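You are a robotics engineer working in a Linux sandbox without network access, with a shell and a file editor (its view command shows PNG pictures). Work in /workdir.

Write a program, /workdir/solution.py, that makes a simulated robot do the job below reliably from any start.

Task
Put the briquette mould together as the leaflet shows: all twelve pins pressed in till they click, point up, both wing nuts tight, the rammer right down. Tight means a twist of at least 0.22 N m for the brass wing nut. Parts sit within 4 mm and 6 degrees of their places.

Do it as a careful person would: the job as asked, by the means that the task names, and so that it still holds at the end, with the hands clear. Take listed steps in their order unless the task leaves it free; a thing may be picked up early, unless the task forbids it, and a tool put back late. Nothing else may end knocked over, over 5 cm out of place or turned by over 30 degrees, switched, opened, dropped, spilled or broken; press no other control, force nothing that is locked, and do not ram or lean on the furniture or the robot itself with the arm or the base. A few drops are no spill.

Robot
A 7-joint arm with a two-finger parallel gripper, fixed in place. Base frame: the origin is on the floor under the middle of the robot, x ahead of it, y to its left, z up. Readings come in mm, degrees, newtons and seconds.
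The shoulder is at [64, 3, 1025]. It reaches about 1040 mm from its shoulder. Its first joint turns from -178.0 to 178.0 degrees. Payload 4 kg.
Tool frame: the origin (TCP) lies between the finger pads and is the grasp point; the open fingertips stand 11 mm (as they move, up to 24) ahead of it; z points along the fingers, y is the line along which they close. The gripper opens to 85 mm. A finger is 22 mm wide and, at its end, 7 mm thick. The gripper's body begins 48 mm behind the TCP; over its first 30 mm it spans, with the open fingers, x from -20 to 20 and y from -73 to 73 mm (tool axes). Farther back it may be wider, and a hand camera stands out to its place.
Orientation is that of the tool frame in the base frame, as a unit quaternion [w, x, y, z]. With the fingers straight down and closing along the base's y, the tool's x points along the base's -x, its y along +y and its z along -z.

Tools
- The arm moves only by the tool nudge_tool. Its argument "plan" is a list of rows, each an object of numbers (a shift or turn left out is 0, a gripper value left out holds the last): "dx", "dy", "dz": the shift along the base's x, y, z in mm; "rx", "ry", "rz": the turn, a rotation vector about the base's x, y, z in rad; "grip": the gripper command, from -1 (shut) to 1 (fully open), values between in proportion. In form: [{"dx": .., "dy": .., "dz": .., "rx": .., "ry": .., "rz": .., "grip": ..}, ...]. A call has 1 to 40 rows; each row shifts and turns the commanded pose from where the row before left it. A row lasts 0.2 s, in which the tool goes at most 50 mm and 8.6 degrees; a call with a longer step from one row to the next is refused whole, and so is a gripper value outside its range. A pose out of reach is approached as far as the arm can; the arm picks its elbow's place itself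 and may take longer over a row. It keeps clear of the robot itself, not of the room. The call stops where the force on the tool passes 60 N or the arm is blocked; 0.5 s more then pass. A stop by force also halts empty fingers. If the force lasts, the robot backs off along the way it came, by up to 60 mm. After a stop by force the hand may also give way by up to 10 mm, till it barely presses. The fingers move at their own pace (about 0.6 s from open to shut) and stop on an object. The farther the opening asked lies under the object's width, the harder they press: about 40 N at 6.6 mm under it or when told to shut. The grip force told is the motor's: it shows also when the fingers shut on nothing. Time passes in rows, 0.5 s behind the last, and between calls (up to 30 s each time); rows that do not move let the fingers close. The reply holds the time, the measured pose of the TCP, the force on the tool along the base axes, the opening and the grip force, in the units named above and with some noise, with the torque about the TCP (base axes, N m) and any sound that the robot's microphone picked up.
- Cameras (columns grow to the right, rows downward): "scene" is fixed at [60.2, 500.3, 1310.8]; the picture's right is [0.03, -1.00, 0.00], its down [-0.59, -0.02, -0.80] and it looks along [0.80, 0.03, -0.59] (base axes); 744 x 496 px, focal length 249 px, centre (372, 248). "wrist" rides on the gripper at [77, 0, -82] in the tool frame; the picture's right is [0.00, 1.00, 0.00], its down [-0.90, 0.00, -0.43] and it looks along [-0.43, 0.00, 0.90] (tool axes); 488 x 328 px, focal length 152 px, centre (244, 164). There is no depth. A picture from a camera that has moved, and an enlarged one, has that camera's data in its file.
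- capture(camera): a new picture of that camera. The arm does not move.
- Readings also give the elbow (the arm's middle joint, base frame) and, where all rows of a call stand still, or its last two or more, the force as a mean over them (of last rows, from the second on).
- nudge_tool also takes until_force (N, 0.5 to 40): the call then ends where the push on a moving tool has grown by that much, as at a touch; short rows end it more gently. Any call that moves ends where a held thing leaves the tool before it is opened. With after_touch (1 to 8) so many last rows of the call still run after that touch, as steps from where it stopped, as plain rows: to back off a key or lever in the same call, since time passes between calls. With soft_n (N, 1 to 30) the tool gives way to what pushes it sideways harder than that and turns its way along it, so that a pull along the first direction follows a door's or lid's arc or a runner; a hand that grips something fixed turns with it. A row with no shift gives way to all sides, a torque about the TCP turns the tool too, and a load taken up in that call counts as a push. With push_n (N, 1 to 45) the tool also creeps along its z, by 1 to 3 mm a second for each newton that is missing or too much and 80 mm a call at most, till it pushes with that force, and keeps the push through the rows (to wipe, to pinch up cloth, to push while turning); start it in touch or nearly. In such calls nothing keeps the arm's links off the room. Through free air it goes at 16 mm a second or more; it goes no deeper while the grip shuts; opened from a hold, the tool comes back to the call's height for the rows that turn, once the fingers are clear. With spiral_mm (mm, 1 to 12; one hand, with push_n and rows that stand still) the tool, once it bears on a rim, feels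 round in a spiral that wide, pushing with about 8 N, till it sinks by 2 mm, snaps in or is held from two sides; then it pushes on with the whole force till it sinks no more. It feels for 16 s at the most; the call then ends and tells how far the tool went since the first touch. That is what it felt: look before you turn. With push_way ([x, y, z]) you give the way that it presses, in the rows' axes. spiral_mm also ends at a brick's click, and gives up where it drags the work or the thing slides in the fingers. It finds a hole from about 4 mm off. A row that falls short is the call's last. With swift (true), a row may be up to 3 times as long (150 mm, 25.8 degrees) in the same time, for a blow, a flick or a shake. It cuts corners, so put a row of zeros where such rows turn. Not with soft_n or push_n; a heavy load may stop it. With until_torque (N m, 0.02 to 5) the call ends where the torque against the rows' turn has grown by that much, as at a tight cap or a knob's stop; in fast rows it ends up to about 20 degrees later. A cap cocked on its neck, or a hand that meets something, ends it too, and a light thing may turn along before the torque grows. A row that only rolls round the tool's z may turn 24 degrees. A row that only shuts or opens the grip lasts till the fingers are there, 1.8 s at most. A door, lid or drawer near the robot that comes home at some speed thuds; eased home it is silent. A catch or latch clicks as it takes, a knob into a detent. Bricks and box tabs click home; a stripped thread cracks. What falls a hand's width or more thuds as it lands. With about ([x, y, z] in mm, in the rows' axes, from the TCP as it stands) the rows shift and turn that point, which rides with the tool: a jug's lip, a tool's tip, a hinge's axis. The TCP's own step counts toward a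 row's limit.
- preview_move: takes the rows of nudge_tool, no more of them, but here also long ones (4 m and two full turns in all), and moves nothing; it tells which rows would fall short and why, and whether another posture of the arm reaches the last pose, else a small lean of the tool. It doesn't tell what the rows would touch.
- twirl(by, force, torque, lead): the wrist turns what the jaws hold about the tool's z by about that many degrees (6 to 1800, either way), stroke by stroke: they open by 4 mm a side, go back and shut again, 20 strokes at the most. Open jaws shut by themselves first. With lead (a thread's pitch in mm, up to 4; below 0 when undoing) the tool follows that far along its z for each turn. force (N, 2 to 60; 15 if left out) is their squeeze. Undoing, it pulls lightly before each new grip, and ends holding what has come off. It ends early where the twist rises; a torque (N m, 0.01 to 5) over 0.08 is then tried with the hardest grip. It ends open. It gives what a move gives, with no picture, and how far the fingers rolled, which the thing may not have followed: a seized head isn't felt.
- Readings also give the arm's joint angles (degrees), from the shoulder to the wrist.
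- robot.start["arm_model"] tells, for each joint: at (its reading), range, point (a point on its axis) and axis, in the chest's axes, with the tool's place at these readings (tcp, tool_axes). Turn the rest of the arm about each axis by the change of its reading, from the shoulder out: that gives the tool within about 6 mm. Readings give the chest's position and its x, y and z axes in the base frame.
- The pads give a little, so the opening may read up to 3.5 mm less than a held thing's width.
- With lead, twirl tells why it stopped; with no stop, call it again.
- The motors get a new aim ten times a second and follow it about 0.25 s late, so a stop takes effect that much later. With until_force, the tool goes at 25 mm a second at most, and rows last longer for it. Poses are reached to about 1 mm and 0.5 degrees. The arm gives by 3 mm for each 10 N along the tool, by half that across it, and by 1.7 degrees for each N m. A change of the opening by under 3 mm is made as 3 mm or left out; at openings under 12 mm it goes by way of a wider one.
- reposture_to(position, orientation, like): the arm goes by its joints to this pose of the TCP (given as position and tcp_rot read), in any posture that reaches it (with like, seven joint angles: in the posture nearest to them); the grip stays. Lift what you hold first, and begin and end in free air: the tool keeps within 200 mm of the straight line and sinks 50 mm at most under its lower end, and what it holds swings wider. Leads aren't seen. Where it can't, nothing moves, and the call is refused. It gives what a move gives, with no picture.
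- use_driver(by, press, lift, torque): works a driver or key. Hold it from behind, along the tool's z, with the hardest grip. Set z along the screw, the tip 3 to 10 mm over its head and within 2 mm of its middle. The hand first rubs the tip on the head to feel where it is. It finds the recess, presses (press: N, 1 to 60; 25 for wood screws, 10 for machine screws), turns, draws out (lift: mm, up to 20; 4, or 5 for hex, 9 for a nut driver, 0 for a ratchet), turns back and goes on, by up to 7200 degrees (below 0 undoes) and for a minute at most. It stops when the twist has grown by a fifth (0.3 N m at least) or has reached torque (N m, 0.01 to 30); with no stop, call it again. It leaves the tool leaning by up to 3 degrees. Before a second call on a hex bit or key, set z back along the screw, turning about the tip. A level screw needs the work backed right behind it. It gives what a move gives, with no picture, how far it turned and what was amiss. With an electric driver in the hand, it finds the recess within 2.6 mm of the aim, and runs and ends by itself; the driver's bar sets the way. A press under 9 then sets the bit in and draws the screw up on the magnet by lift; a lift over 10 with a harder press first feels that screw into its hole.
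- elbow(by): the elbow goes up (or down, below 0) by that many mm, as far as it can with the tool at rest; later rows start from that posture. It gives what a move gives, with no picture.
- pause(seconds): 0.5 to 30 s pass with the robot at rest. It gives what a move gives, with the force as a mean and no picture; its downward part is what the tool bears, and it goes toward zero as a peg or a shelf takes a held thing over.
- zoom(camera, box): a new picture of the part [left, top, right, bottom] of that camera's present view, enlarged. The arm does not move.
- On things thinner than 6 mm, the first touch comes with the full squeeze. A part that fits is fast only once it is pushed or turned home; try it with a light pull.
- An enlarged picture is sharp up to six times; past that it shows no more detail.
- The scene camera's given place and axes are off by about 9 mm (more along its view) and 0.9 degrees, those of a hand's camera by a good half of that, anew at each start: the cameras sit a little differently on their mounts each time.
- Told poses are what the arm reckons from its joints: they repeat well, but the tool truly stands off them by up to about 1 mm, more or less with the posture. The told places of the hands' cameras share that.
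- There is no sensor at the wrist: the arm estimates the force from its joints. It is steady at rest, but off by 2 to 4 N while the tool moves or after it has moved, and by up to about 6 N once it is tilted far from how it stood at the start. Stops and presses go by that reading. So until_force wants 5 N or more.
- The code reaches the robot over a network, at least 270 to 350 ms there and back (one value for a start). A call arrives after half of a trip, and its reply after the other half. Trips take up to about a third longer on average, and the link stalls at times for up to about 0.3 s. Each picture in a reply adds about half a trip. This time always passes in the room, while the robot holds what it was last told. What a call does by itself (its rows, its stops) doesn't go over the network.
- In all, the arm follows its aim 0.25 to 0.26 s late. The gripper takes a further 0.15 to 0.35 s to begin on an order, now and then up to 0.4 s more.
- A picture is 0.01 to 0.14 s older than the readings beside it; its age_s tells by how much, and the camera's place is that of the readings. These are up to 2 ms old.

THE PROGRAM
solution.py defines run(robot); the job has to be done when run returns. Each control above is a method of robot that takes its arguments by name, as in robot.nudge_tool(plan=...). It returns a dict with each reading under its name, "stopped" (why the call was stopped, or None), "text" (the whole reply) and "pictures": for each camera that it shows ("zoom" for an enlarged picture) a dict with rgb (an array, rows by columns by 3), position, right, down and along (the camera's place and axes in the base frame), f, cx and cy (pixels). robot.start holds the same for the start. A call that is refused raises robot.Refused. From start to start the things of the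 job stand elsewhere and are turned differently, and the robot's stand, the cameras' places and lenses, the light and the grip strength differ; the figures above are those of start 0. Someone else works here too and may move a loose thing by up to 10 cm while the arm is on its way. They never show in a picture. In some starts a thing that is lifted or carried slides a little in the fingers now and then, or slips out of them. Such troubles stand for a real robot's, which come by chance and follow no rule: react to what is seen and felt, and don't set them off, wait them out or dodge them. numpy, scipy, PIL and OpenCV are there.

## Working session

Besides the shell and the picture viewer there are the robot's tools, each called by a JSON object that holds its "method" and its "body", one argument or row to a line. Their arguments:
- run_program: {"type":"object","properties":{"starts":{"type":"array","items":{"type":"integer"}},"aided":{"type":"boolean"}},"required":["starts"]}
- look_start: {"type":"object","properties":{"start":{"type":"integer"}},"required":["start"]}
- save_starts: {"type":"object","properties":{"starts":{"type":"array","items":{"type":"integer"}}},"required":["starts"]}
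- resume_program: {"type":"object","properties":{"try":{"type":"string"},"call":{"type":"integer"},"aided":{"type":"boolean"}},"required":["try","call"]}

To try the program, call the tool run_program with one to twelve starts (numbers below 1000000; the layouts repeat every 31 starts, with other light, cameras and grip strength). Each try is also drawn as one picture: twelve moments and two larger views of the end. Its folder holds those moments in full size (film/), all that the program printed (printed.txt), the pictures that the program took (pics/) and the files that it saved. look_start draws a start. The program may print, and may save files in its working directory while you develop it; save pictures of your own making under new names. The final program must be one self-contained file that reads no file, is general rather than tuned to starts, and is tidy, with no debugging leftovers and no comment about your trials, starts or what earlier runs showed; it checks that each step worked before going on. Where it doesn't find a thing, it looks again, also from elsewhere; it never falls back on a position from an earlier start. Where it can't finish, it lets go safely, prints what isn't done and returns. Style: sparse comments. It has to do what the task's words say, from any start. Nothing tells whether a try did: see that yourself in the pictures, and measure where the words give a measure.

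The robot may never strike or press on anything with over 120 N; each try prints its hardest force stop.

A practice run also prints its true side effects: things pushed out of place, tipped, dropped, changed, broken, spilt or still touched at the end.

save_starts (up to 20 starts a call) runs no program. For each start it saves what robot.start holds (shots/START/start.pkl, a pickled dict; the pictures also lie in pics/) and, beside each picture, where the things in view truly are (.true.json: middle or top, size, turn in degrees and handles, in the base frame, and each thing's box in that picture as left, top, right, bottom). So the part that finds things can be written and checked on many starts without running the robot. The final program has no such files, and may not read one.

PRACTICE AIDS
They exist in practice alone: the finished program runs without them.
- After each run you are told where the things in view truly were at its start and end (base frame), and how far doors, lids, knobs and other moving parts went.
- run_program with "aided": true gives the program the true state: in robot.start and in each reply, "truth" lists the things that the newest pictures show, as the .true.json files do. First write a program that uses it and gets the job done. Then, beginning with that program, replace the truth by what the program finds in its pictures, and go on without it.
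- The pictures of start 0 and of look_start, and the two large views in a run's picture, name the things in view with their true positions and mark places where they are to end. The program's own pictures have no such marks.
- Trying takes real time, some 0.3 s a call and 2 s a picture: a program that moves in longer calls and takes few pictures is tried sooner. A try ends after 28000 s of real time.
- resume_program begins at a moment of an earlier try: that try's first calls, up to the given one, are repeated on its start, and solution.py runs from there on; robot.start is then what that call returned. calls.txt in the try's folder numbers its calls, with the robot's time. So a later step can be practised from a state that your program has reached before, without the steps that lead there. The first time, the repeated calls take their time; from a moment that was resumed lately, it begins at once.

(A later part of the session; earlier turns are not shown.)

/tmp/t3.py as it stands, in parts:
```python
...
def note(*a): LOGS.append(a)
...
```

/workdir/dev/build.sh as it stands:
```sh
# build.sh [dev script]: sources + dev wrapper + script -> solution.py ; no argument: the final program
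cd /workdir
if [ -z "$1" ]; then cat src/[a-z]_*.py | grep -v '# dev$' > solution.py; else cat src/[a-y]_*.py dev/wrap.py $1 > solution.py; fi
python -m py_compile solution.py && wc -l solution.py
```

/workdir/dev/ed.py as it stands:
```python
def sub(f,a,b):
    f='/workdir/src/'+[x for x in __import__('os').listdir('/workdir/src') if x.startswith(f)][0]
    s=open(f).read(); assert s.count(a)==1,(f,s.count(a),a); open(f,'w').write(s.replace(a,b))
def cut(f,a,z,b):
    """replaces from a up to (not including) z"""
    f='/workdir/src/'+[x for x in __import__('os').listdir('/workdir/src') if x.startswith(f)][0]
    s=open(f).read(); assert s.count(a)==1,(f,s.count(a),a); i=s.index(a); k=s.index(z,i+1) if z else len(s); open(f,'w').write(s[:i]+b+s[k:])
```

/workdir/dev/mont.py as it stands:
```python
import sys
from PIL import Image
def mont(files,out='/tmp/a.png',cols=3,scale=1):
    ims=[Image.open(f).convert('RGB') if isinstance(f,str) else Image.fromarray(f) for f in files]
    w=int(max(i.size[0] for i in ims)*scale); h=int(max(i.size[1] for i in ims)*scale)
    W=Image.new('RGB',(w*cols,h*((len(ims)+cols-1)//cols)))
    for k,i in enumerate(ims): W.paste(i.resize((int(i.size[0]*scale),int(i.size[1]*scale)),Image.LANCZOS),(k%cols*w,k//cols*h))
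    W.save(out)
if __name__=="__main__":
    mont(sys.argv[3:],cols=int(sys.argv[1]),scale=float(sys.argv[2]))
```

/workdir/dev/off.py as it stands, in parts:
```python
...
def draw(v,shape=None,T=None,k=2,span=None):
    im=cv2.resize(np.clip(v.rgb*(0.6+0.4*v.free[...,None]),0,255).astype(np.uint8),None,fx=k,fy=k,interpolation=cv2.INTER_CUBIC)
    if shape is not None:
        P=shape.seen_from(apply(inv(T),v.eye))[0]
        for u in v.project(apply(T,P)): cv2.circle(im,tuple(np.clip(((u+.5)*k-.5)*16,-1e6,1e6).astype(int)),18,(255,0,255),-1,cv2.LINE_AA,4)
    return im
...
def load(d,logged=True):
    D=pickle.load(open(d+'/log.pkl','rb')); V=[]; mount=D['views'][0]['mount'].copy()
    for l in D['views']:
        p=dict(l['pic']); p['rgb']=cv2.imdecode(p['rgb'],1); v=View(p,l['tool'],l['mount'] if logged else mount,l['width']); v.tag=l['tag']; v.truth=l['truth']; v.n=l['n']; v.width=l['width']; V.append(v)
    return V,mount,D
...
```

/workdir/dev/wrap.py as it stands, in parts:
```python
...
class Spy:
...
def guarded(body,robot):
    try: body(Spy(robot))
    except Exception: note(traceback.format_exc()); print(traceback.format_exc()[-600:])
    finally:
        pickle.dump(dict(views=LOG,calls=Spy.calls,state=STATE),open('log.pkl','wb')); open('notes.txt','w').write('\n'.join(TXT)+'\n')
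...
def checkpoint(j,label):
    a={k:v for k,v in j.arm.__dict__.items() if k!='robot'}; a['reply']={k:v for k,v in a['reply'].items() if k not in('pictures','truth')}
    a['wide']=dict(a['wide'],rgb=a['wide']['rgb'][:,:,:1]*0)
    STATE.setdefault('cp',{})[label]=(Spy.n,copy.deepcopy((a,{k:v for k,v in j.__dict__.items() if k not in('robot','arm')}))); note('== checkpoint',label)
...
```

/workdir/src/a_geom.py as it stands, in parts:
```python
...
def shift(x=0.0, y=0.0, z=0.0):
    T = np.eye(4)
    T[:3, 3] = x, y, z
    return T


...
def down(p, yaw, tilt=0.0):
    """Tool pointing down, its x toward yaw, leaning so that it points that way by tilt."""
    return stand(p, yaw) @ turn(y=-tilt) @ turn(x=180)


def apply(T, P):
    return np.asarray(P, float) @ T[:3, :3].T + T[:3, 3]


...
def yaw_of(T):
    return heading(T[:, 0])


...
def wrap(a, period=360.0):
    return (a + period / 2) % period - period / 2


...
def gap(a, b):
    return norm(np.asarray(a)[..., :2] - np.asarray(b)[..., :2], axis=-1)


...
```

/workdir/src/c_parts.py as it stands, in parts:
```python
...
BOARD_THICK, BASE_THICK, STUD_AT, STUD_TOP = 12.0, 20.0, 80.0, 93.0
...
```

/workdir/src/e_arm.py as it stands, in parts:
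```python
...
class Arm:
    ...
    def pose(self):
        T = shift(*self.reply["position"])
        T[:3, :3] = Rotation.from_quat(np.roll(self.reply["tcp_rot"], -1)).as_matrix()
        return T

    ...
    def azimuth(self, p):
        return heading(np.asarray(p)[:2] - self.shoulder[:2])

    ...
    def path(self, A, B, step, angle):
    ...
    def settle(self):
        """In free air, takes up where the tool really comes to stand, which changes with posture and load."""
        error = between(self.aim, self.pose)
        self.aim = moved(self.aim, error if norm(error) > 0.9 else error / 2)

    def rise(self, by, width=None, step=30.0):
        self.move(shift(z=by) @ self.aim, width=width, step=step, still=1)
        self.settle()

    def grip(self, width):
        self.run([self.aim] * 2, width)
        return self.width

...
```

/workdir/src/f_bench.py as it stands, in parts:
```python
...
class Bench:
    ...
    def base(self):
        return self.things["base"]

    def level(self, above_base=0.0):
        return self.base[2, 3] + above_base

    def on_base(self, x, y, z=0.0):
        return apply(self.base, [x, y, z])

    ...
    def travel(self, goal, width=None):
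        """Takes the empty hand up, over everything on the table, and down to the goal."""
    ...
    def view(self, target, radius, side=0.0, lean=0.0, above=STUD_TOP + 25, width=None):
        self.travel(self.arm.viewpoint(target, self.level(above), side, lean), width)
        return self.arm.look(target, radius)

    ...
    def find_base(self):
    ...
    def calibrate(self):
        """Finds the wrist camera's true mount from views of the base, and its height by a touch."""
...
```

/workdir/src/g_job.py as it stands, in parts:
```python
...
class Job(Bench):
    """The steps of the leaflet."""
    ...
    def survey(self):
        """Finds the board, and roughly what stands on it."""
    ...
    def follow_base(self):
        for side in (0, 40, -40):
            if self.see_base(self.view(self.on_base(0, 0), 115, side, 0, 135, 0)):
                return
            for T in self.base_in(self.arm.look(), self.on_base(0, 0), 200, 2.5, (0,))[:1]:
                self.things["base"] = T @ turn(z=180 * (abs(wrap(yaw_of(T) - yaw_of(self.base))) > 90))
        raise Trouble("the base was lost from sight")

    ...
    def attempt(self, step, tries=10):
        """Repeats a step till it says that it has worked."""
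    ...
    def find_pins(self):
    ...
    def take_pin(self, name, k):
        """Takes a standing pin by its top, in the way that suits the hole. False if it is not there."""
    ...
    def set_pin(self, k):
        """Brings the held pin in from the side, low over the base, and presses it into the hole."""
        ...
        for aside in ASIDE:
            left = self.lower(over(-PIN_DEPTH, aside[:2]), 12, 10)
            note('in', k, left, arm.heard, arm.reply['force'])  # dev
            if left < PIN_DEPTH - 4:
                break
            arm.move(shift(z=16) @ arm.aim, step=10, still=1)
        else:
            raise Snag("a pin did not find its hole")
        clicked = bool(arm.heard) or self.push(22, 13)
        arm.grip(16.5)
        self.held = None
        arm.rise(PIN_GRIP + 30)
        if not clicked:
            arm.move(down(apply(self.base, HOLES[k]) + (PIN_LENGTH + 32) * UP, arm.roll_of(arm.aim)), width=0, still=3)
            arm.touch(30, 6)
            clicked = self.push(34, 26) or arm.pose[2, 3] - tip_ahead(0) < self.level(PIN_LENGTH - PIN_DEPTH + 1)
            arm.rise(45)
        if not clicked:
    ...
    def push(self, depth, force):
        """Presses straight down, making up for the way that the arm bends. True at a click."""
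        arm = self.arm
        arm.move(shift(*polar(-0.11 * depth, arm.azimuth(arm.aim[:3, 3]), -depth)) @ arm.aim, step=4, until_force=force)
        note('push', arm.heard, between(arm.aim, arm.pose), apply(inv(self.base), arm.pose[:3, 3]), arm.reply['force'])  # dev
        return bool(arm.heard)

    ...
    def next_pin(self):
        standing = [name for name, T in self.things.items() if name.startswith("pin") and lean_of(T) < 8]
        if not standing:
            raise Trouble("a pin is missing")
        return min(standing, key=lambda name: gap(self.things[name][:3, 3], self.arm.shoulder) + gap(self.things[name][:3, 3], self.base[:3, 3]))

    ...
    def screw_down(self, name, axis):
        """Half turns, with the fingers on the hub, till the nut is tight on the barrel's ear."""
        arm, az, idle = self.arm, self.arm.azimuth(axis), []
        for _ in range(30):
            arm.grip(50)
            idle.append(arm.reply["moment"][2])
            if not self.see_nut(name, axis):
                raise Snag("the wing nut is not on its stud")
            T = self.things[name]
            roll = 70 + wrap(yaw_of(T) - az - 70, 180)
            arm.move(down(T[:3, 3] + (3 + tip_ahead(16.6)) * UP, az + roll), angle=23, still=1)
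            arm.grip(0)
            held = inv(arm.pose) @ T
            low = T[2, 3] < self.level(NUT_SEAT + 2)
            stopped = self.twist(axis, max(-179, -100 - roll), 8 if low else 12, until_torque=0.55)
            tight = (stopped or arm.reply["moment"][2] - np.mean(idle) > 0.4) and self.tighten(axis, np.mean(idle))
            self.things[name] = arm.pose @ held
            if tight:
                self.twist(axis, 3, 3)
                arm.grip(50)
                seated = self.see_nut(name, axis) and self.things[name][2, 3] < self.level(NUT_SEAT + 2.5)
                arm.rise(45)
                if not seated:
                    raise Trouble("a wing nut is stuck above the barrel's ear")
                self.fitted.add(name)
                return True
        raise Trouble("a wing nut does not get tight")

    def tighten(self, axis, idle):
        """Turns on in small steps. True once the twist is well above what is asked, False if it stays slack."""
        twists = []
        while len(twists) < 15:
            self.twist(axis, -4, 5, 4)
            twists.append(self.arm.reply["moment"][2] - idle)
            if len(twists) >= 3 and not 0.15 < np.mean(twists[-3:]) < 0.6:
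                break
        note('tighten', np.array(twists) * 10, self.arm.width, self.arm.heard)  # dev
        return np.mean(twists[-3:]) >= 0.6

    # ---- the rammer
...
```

```bash
cd /workdir && python - <<'E'
exec(open('dev/ed.py').read())
sub('g_','''            arm.grip(50)
            idle.append''','''            arm.grip(50)
            arm.settle()
            idle.append''')
sub('g_','''            if len(twists) >= 3 and not 0.15 < np.mean(twists[-3:]) < 0.6:
                break
        note('tighten', np.array(twists) * 10, self.arm.width, self.arm.heard)  # dev
        return np.mean(twists[-3:]) >= 0.6
''','''            tight = twists[-1] > 0.9 or np.sum(twists[-2:]) > 2 * 0.62
            if tight or len(twists) > 2 and np.mean(twists[-3:]) < 0.25:
                break
        note('tighten', np.array(twists) * 10, self.arm.width, self.arm.heard)  # dev
        return tight

    def retighten(self, name, x):
        self.follow_base()
        axis, T = self.on_base(x, 0), self.things[name]
        az = self.arm.azimuth(axis)
        self.travel(down(np.r_[axis[:2], T[2, 3] + 35], az + wrap(yaw_of(T) - az, 180)), 50)
        return self.screw_down(name, axis)
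''')
sub('g_','''        twists = []
        while len(twists) < 15:''','''        twists, tight = [], False
        while len(twists) < 15:''')
E
cat > dev/d1.py <<'E'
def body(robot):
    j=Job(robot); arm=j.arm; j.find_base(); j.calibrate(); j.survey(); j.find_pins()
    rng=np.random.default_rng(int(abs(j.base[0,3]*1000)))
    for k in range(3): j.attempt(lambda: j.take_pin(j.next_pin(), k) and j.set_pin(k),2)
    run0=arm.run
    class Stop(Exception): pass
    for n in range(7):
        try:
            names=[a for a in j.things if a.startswith('pin')]
            if not names: break
            if not j.take_pin(j.next_pin() if n%2 else names[rng.integers(len(names))],3+n): continue
            def run(poses,width=None,**kw):
                arm.run=run0; m=int(rng.uniform(0,1)*(len(poses)-5)); 
                if m: run0(poses[:m])
                run0(poses[m:m+3],22); raise Stop
            arm.run=run; j.set_pin(3+n)
        except Stop: pass
        except Snag as e: note('snag',e)
        arm.run=run0; p=(arm.pose@shift(z=80))[:3,3]; j.held=None; arm.rise(60)
        STATE['tag']='after'; j.view(np.r_[p[:2],j.level()],200,0,-5,150,0); note('dropped',apply(inv(j.base),p),arm.heard)
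    seen={}
    for x in (-380,-190,0,190):
        for y in (-40,120):
            STATE['tag']='grid'; j.view(j.on_base(x,y,-14),170,0,-5,150,0)
            for t in Spy.truth:
                if 'pin' in t['name'] and t['tilt']>3 and all(norm(np.subtract(t['centre'],c))>4 for c in seen): seen[tuple(t['centre'])]=t
    for side,lean in ((0,-12),(-50,15),(50,15)):
        STATE['tag']='rack'; j.view(j.things['rack'][:3,3],135,side,lean,STUD_TOP+55)
    for c,t in seen.items():
        note('pin',apply(inv(j.base),c),t['yaw'],t['tilt'])
        if c[2]>700:
          for side,lean in ((-60,22),(0,-8),(60,22)):
            STATE['tag']='close'; j.view(np.array(c),62,side,lean,110,0)
    checkpoint(j,'dropped')
def run(robot): guarded(body,robot)
E
sh dev/build.sh dev/d1.py
```

```text
1699 solution.py
```

{"method": "run_program", "body": {
  "starts": [1,2,3,4],
  "aided": true
}}

```text
start 1: the program ran to its end; ended at 375 s after 191 calls; force stops 0; side effects: none; picture: runs/020_start1/film.png
truly, at the start (base frame, mm): briquette lifter middle [654.0, 166.0, 767.0], turned -45.0 degrees; mould barrel middle [890.0, 89.0, 784.0], turned -36.0 degrees; coal rammer middle [498.0, 612.0, 805.0], turned -151.0 degrees; core pin middle [251.0, 492.0, 789.0], turned -45.0 degrees; core pin middle [282.0, 460.0, 789.0], turned -45.0 degrees; core pin middle [313.0, 429.0, 789.0], turned -45.0 degrees; core pin middle [344.0, 398.0, 789.0], turned -45.0 degrees; core pin middle [286.0, 527.0, 789.0], turned -45.0 degrees; core pin middle [317.0, 496.0, 789.0], turned -45.0 degrees; core pin middle [348.0, 465.0, 789.0], turned -45.0 degrees; core pin middle [380.0, 434.0, 789.0], turned -45.0 degrees; core pin middle [322.0, 562.0, 789.0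], turned -45.0 degrees; core pin middle [353.0, 531.0, 789.0], turned -45.0 degrees; core pin middle [384.0, 500.0, 789.0], turned -45.0 degrees; core pin middle [415.0, 469.0, 789.0], turned -45.0 degrees; brass wing nut middle [674.0, -3.0, 755.0], turned 19.0 degrees
truly, at the end (base frame, mm): briquette lifter middle [654.0, 166.0, 767.0], turned -45.0 degrees; mould barrel middle [890.0, 89.0, 784.0], turned -36.0 degrees; coal rammer middle [498.0, 612.0, 805.0], turned -151.0 degrees; core pin middle [503.0, 358.0, 773.0], turned -140.0 degrees; core pin middle [516.0, 260.0, 773.0], turned -135.0 degrees; core pin middle [487.0, 318.0, 794.0], turned -45.0 degrees; core pin middle [517.0, 318.0, 796.0], turned -44.0 degrees; core pin middle [426.0, 427.0, 771.0], turned -125.0 degrees; core pin middle [353.0, 427.0, 769.0], turned 25.0 degrees; core pin middle [570.0, 415.0, 753.0], turned -45.0 degrees; core pin middle [502.0, 333.0, 794.0], turned -46.0 degrees; core pin middle [322.0, 562.0, 789.0], turned -45.0 degrees; core pin middle [353.0, 531.0, 789.0], turned -45.0 degrees; core pin middle [413.0, 379.0, 771.0], turned -12.0 degrees; core pin middle [415.0, 469.0, 789.0], turned -22.0 degrees; brass wing nut middle [667.0, -8.0, 754.0], turned 5.0 degrees
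opy(state, memo)
    y = copier(x, memo)
    y[deepcopy(key, memo)] = deepcopy(value, memo)
                             ~~~~~~~~^^^^^^^^^^^^^
    y = copier(memo)
TypeError: Spy.__getattr__.<locals>.f() takes 0 positional arguments but 1 was given

start 2: the program ran to its end; ended at 380 s after 190 calls; force stops 0; side effects: none; picture: runs/020_start2/film.png
truly, at the start (base frame, mm): briquette lifter middle [654.0, 237.0, 767.0], turned -45.0 degrees; mould barrel middle [848.0, 248.0, 784.0], turned -45.0 degrees; coal rammer middle [443.0, 639.0, 805.0], turned -110.0 degrees; core pin middle [251.0, 562.0, 789.0], turned -45.0 degrees; core pin middle [282.0, 531.0, 789.0], turned -45.0 degrees; core pin middle [313.0, 500.0, 789.0], turned -45.0 degrees; core pin middle [344.0, 469.0, 789.0], turned -45.0 degrees; core pin middle [286.0, 598.0, 789.0], turned -45.0 degrees; core pin middle [317.0, 567.0, 789.0], turned -45.0 degrees; core pin middle [348.0, 535.0, 789.0], turned -45.0 degrees; core pin middle [380.0, 504.0, 789.0], turned -45.0 degrees; core pin middle [321.0, 633.0, 789.0], turned -45.0 degrees; core pin middle [353.0, 602.0, 789.0], turned -45.0 degrees; core pin middle [384.0, 571.0, 789.0], turned -45.0 degrees; core pin middle [415.0, 540.0, 789.0], turned -45.0 degrees; brass wing nut middle [733.0, 89.0, 755.0], turned 106.0 degrees
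truly, at the end (base frame, mm): briquette lifter middle [654.0, 237.0, 767.0], turned -45.0 degrees; mould barrel middle [848.0, 248.0, 784.0], turned -45.0 degrees; coal rammer middle [443.0, 639.0, 805.0], turned -110.0 degrees; core pin middle [251.0, 562.0, 789.0], turned -45.0 degrees; core pin middle [352.0, 431.0, 764.0], turned -14.0 degrees; core pin middle [487.0, 389.0, 795.0], turned -45.0 degrees; core pin middle [517.0, 389.0, 794.0], turned -44.0 degrees; core pin middle [432.0, 386.0, 773.0], turned -139.0 degrees; core pin middle [317.0, 567.0, 789.0], turned -45.0 degrees; core pin middle [440.0, 503.0, 771.0], turned -96.0 degrees; core pin middle [502.0, 404.0, 795.0], turned -45.0 degrees; core pin middle [424.0, 447.0, 773.0], turned -124.0 degrees; core pin middle [505.0, 428.0, 773.0], turned -148.0 degrees; core pin middle [384.0, 571.0, 789.0], turned -45.0 degrees; core pin middle [554.0, 426.0, 773.0], turned 48.0 degrees; brass wing nut middle [734.0, 87.0, 755.0], turned 106.0 degrees
opy(state, memo)
    y = copier(x, memo)
    y[deepcopy(key, memo)] = deepcopy(value, memo)
                             ~~~~~~~~^^^^^^^^^^^^^
    y = copier(memo)
TypeError: Spy.__getattr__.<locals>.f() takes 0 positional arguments but 1 was given

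start 3: the program ran to its end; ended at 340 s after 178 calls; force stops 0; side effects: none; picture: runs/020_start3/film.png
truly, at the start (base frame, mm): briquette lifter middle [654.0, 166.0, 767.0], turned -45.0 degrees; mould barrel middle [864.0, 130.0, 784.0], turned 128.0 degrees; coal rammer middle [495.0, 573.0, 805.0], turned 14.0 degrees; core pin middle [251.0, 492.0, 789.0], turned -45.0 degrees; core pin middle [282.0, 460.0, 789.0], turned -45.0 degrees; core pin middle [313.0, 429.0, 789.0], turned -45.0 degrees; core pin middle [344.0, 398.0, 789.0], turned -45.0 degrees; core pin middle [286.0, 527.0, 789.0], turned -45.0 degrees; core pin middle [317.0, 496.0, 789.0], turned -45.0 degrees; core pin middle [348.0, 465.0, 789.0], turned -45.0 degrees; core pin middle [380.0, 434.0, 789.0], turned -45.0 degrees; core pin middle [322.0, 562.0, 789.0], turned -45.0 degrees; core pin middle [353.0, 531.0, 789.0], turned -45.0 degrees; core pin middle [384.0, 500.0, 789.0], turned -45.0 degrees; core pin middle [415.0, 469.0, 789.0], turned -45.0 degrees; brass wing nut middle [777.0, -24.0, 755.0], turned -134.0 degrees
truly, at the end (base frame, mm): briquette lifter middle [654.0, 166.0, 767.0], turned -45.0 degrees; mould barrel middle [864.0, 130.0, 784.0], turned 128.0 degrees; coal rammer middle [495.0, 573.0, 805.0], turned 14.0 degrees; core pin middle [521.0, 360.0, 773.0], turned -147.0 degrees; core pin middle [575.0, 334.0, 773.0], turned -129.0 degrees; core pin middle [487.0, 318.0, 793.0], turned -45.0 degrees; core pin middle [517.0, 318.0, 795.0], turned -45.0 degrees; core pin middle [286.0, 527.0, 789.0], turned -45.0 degrees; core pin middle [317.0, 496.0, 789.0], turned -45.0 degrees; core pin middle [499.0, 358.0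, 773.0], turned 36.0 degrees; core pin middle [502.0, 333.0, 794.0], turned -45.0 degrees; core pin middle [322.0, 562.0, 789.0], turned -61.0 degrees; core pin middle [411.0, 415.0, 771.0], turned -125.0 degrees; core pin middle [385.0, 387.0, 789.0], turned -29.0 degrees; core pin middle [441.0, 449.0, 789.0], turned -27.0 degrees; brass wing nut middle [775.0, -26.0, 755.0], turned -134.0 degrees
opy(state, memo)
    y = copier(x, memo)
    y[deepcopy(key, memo)] = deepcopy(value, memo)
                             ~~~~~~~~^^^^^^^^^^^^^
    y = copier(memo)
TypeError: Spy.__getattr__.<locals>.f() takes 0 positional arguments but 1 was given

start 4: the program ran to its end; ended at 358 s after 183 calls; force stops 0; side effects: none; picture: runs/020_start4/film.png
truly, at the start (base frame, mm): briquette lifter middle [548.0, 272.0, 767.0], turned -45.0 degrees; mould barrel middle [807.0, 235.0, 784.0], turned -60.0 degrees; coal rammer middle [333.0, 678.0, 805.0], turned -63.0 degrees; core pin middle [145.0, 598.0, 789.0], turned -45.0 degrees; core pin middle [176.0, 566.0, 789.0], turned -45.0 degrees; core pin middle [207.0, 535.0, 789.0], turned -45.0 degrees; core pin middle [238.0, 504.0, 789.0], turned -45.0 degrees; core pin middle [180.0, 633.0, 789.0], turned -45.0 degrees; core pin middle [211.0, 602.0, 789.0], turned -45.0 degrees; core pin middle [242.0, 571.0, 789.0], turned -45.0 degrees; core pin middle [273.0, 540.0, 789.0], turned -45.0 degrees; core pin middle [215.0, 668.0, 789.0], turned -45.0 degrees; core pin middle [247.0, 637.0, 789.0], turned -45.0 degrees; core pin middle [278.0, 606.0, 789.0], turned -45.0 degrees; core pin middle [309.0, 575.0, 789.0], turned -45.0 degrees; brass wing nut middle [566.0, 68.0, 743.0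], turned 102.0 degrees
truly, at the end (base frame, mm): briquette lifter middle [548.0, 272.0, 767.0], turned -45.0 degrees; mould barrel middle [807.0, 235.0, 784.0], turned -60.0 degrees; coal rammer middle [333.0, 678.0, 805.0], turned -63.0 degrees; core pin middle [347.0, 418.0, 809.0], turned -45.0 degrees; core pin middle [176.0, 566.0, 789.0], turned -26.0 degrees; core pin middle [396.0, 439.0, 796.0], turned -46.0 degrees; core pin middle [238.0, 499.0, 790.0], turned -46.0 degrees; core pin middle [254.0, 520.0, 769.0], turned -141.0 degrees; core pin middle [211.0, 602.0, 789.0], turned -60.0 degrees; core pin middle [461.0, 425.0, 773.0], turned 21.0 degrees; core pin middle [411.0, 424.0, 796.0], turned -44.0 degrees; core pin middle [215.0, 668.0, 789.0], turned -45.0 degrees; core pin middle [236.0, 581.0, 769.0], turned 128.0 degrees; core pin middle [277.0, 606.0, 789.0], turned -26.0 degrees; brass wing nut middle [566.0, 68.0, 743.0], turned 102.0 degrees; brass wing nut middle [651.0, 155.0, 755.0], turned -35.0 degrees
opy(state, memo)
    y = copier(x, memo)
    y[deepcopy(key, memo)] = deepcopy(value, memo)
                             ~~~~~~~~^^^^^^^^^^^^^
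    y = copier(memo)
TypeError: Spy.__getattr__.<locals>.f() takes 0 positional arguments but 1 was given
```

```bash
cd /workdir; for s in 1 4; do grep -E '\] (in|push|DROP|SNAG|snag) ' runs/020_start$s/notes.txt | cut -c1-140; done; grep -h DROP runs/020_start[23]/notes.txt | cut -c1-100; for s in 1 2 3 4; do grep -E '\] pin \[' runs/020_start$s/notes.txt | cut -d']' -f2- | tr '\n' ';'; echo; done
```

```text
[37 83] in 0 1.0 snap [1.0, -0.3, -6.6]
[48 105] in 1 1.7  [-1.2, -0.7, -5.1]
[49 107] push snap [ 1.   1.  -0.3  0.2  0.1 -0.1] [-13.1  14.3  65.7] [-1.6, -1.3, -0.5]
[60 128] in 2 2.7  [1.1, -0.5, -0.8]
[61 130] push snap [ 0.1  0.1  0.   0.1 -0.3  0. ] [-13.8 -14.   65.9] [-0.1, -0.5, 1.2]
[33 74] DROP pin 2 [242.1 504.7 856.3] stopped in row 3: the held thing left the tool; the commanded pose is now the measured one [([145.0, 
[33 74] SNAG the pin 2 slipped from the fingers
[43 93] in 0 0.7 snap [1.3, 1.0, -6.3]
[54 115] in 1 1.5 snap [-1.3, 0.8, -6.3]
[65 138] in 2 2.1  [1.5, 1.9, -5.6]
[66 140] push snap [ 1.2  0.6 -0.3  0.1 -0.5 -0.4] [-12.5 -11.9  64.9] [0.6, -0.9, -2.5]
 pin [-27.1  29.1   6.7] -140.0 90; pin [ 51.3 -31.1   6.7] -135.0 90; pin [-130.4   23.6    4.7] -125.0 87; pin [-182.1  -27.9    2.7] 25.0 90; pin [-19.9 116.8 -13.3] -45.0 90; pin [-105.7  -19.6    4.7] -12.0 74;
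 pin [-135.2  -76.7   -2.7] -14.0 111; pin [-46.8 -51.9   6.3] -139.0 90; pin [-124.    36.4    4.3] -96.0 87; pin [-95.7 -14.5   6.3] -124.0 90; pin [-25.   29.4   6.3] -148.0 90; pin [11.1 62.7  6.3] 48.0 90;
 pin [-15.4  43.    6.4] -147.0 90; pin [41.1 62.7  6.4] -129.0 90; pin [-29.6  26.    6.4] 36.0 90; pin [-132.2    4.2    4.4] -125.0 86;
 pin [-164.9  -58.6   23.4] -46.0 8; pin [-168.3  -32.5    2.4] -141.0 90; pin [45.5 46.1  6.4] 21.0 90; pin [-224.1   -1.9    2.4] 128.0 90;
```

```bash
cd /workdir && python - <<'E'
import sys; sys.path.insert(0,'dev')
exec(open('dev/off.py').read())
for run in ('020_start4','020_start1','012_start7'):
    V,m,D=load('runs/'+run); prev=None
    B=[v for v in V if 'see_base' in v.tag][0]
    c=np.array({'020_start4':[396,424],'020_start1':[502,318],'012_start7':[538,354]}[run])
    out=[]
    for v in V:
        T=sorted((tuple(int(x) for x in t['centre']),t['tilt']) for t in v.truth if 'pin' in t['name'] and gap(t['centre'],c)<18 and t['centre'][2]<802 and t['tilt']<20)
        if T and T!=prev: out.append('%d %s'%(v.n,[(t[0][2],t[1]) for t in T])); prev=T
    print(run,'; '.join(out[:14]))
V,m,D=load('runs/020_start4')
for n,nm,kw,r in D['calls']:
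    if 42<=n<=46: print(n,nm,len(kw.get('plan',[])),r.get('position'),r.get('force'),r.get('gripper_width'),r.get('heard'),(r.get('stopped') or '')[:150])
E
```

```text
020_start4 47 [(796, 1)]; 58 [(796, 1), (796, 1)]; 70 [(794, 1), (796, 1), (796, 1)]; 137 [(794, 1), (796, 1), (796, 0)]
020_start1 41 [(796, 1)]; 53 [(794, 1), (796, 1)]; 65 [(794, 1), (794, 1), (796, 0)]
012_start7 43 [(794, 1)]; 56 [(794, 1), (794, 1)]; 69 [(794, 1), (794, 1), (794, 1)]; 91 [(794, 0), (794, 1), (794, 1), (794, 1)]; 96 [(794, 0), (794, 1), (794, 0), (794, 1)]; 156 [(794, 0), (794, 1), (794, 0), (794, 0)]; 182 [(793, 0), (794, 1), (794, 0), (794, 0)]
42 nudge_tool 4 [414.5, 423.4, 874.8] [0.0, -0.8, -0.6] 11.7 None 
43 nudge_tool 11 [414.2, 423.9, 833.2] [1.3, 1.0, -6.3] 11.7 snap stopped in row 11: the force on the tool changed by as much as was asked; the commanded pose now lies on the row's line, as far along as the tool got
44 nudge_tool 2 [414.7, 424.1, 834.4] [1.3, -0.6, 0.3] 16.8 None 
45 nudge_tool 3 [414.7, 423.4, 895.0] [-0.4, 0.6, -1.1] 16.8 None 
46 nudge_tool 19 [208.1, 539.1, 886.9] [-0.3, -2.2, -0.5] 27.7 None 
```

```bash
cd /workdir && python - <<'E'
exec(open('dev/ed.py').read())
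sub('g_','''        clicked = bool(arm.heard) or self.push(22, 13)
''','''        clicked = bool(arm.heard) | self.push(22, 13)
''')
import sys; sys.path.insert(0,'dev')
exec(open('dev/off.py').read())
ims=[]
for s in (1,2,3,4):
    V,m,D=load('runs/020_start%d'%s)
    G=[v for v in V if v.tag=='grid']; R=[v for v in V if v.tag=='rack']; C=[v for v in V if v.tag=='close']
    ims+=[draw(R[0],k=1),draw(G[4],k=1),draw(C[-2 if s in(1,4) else 1],k=1)]
mont(ims,cols=3)
E
```

```text
(no output)
```

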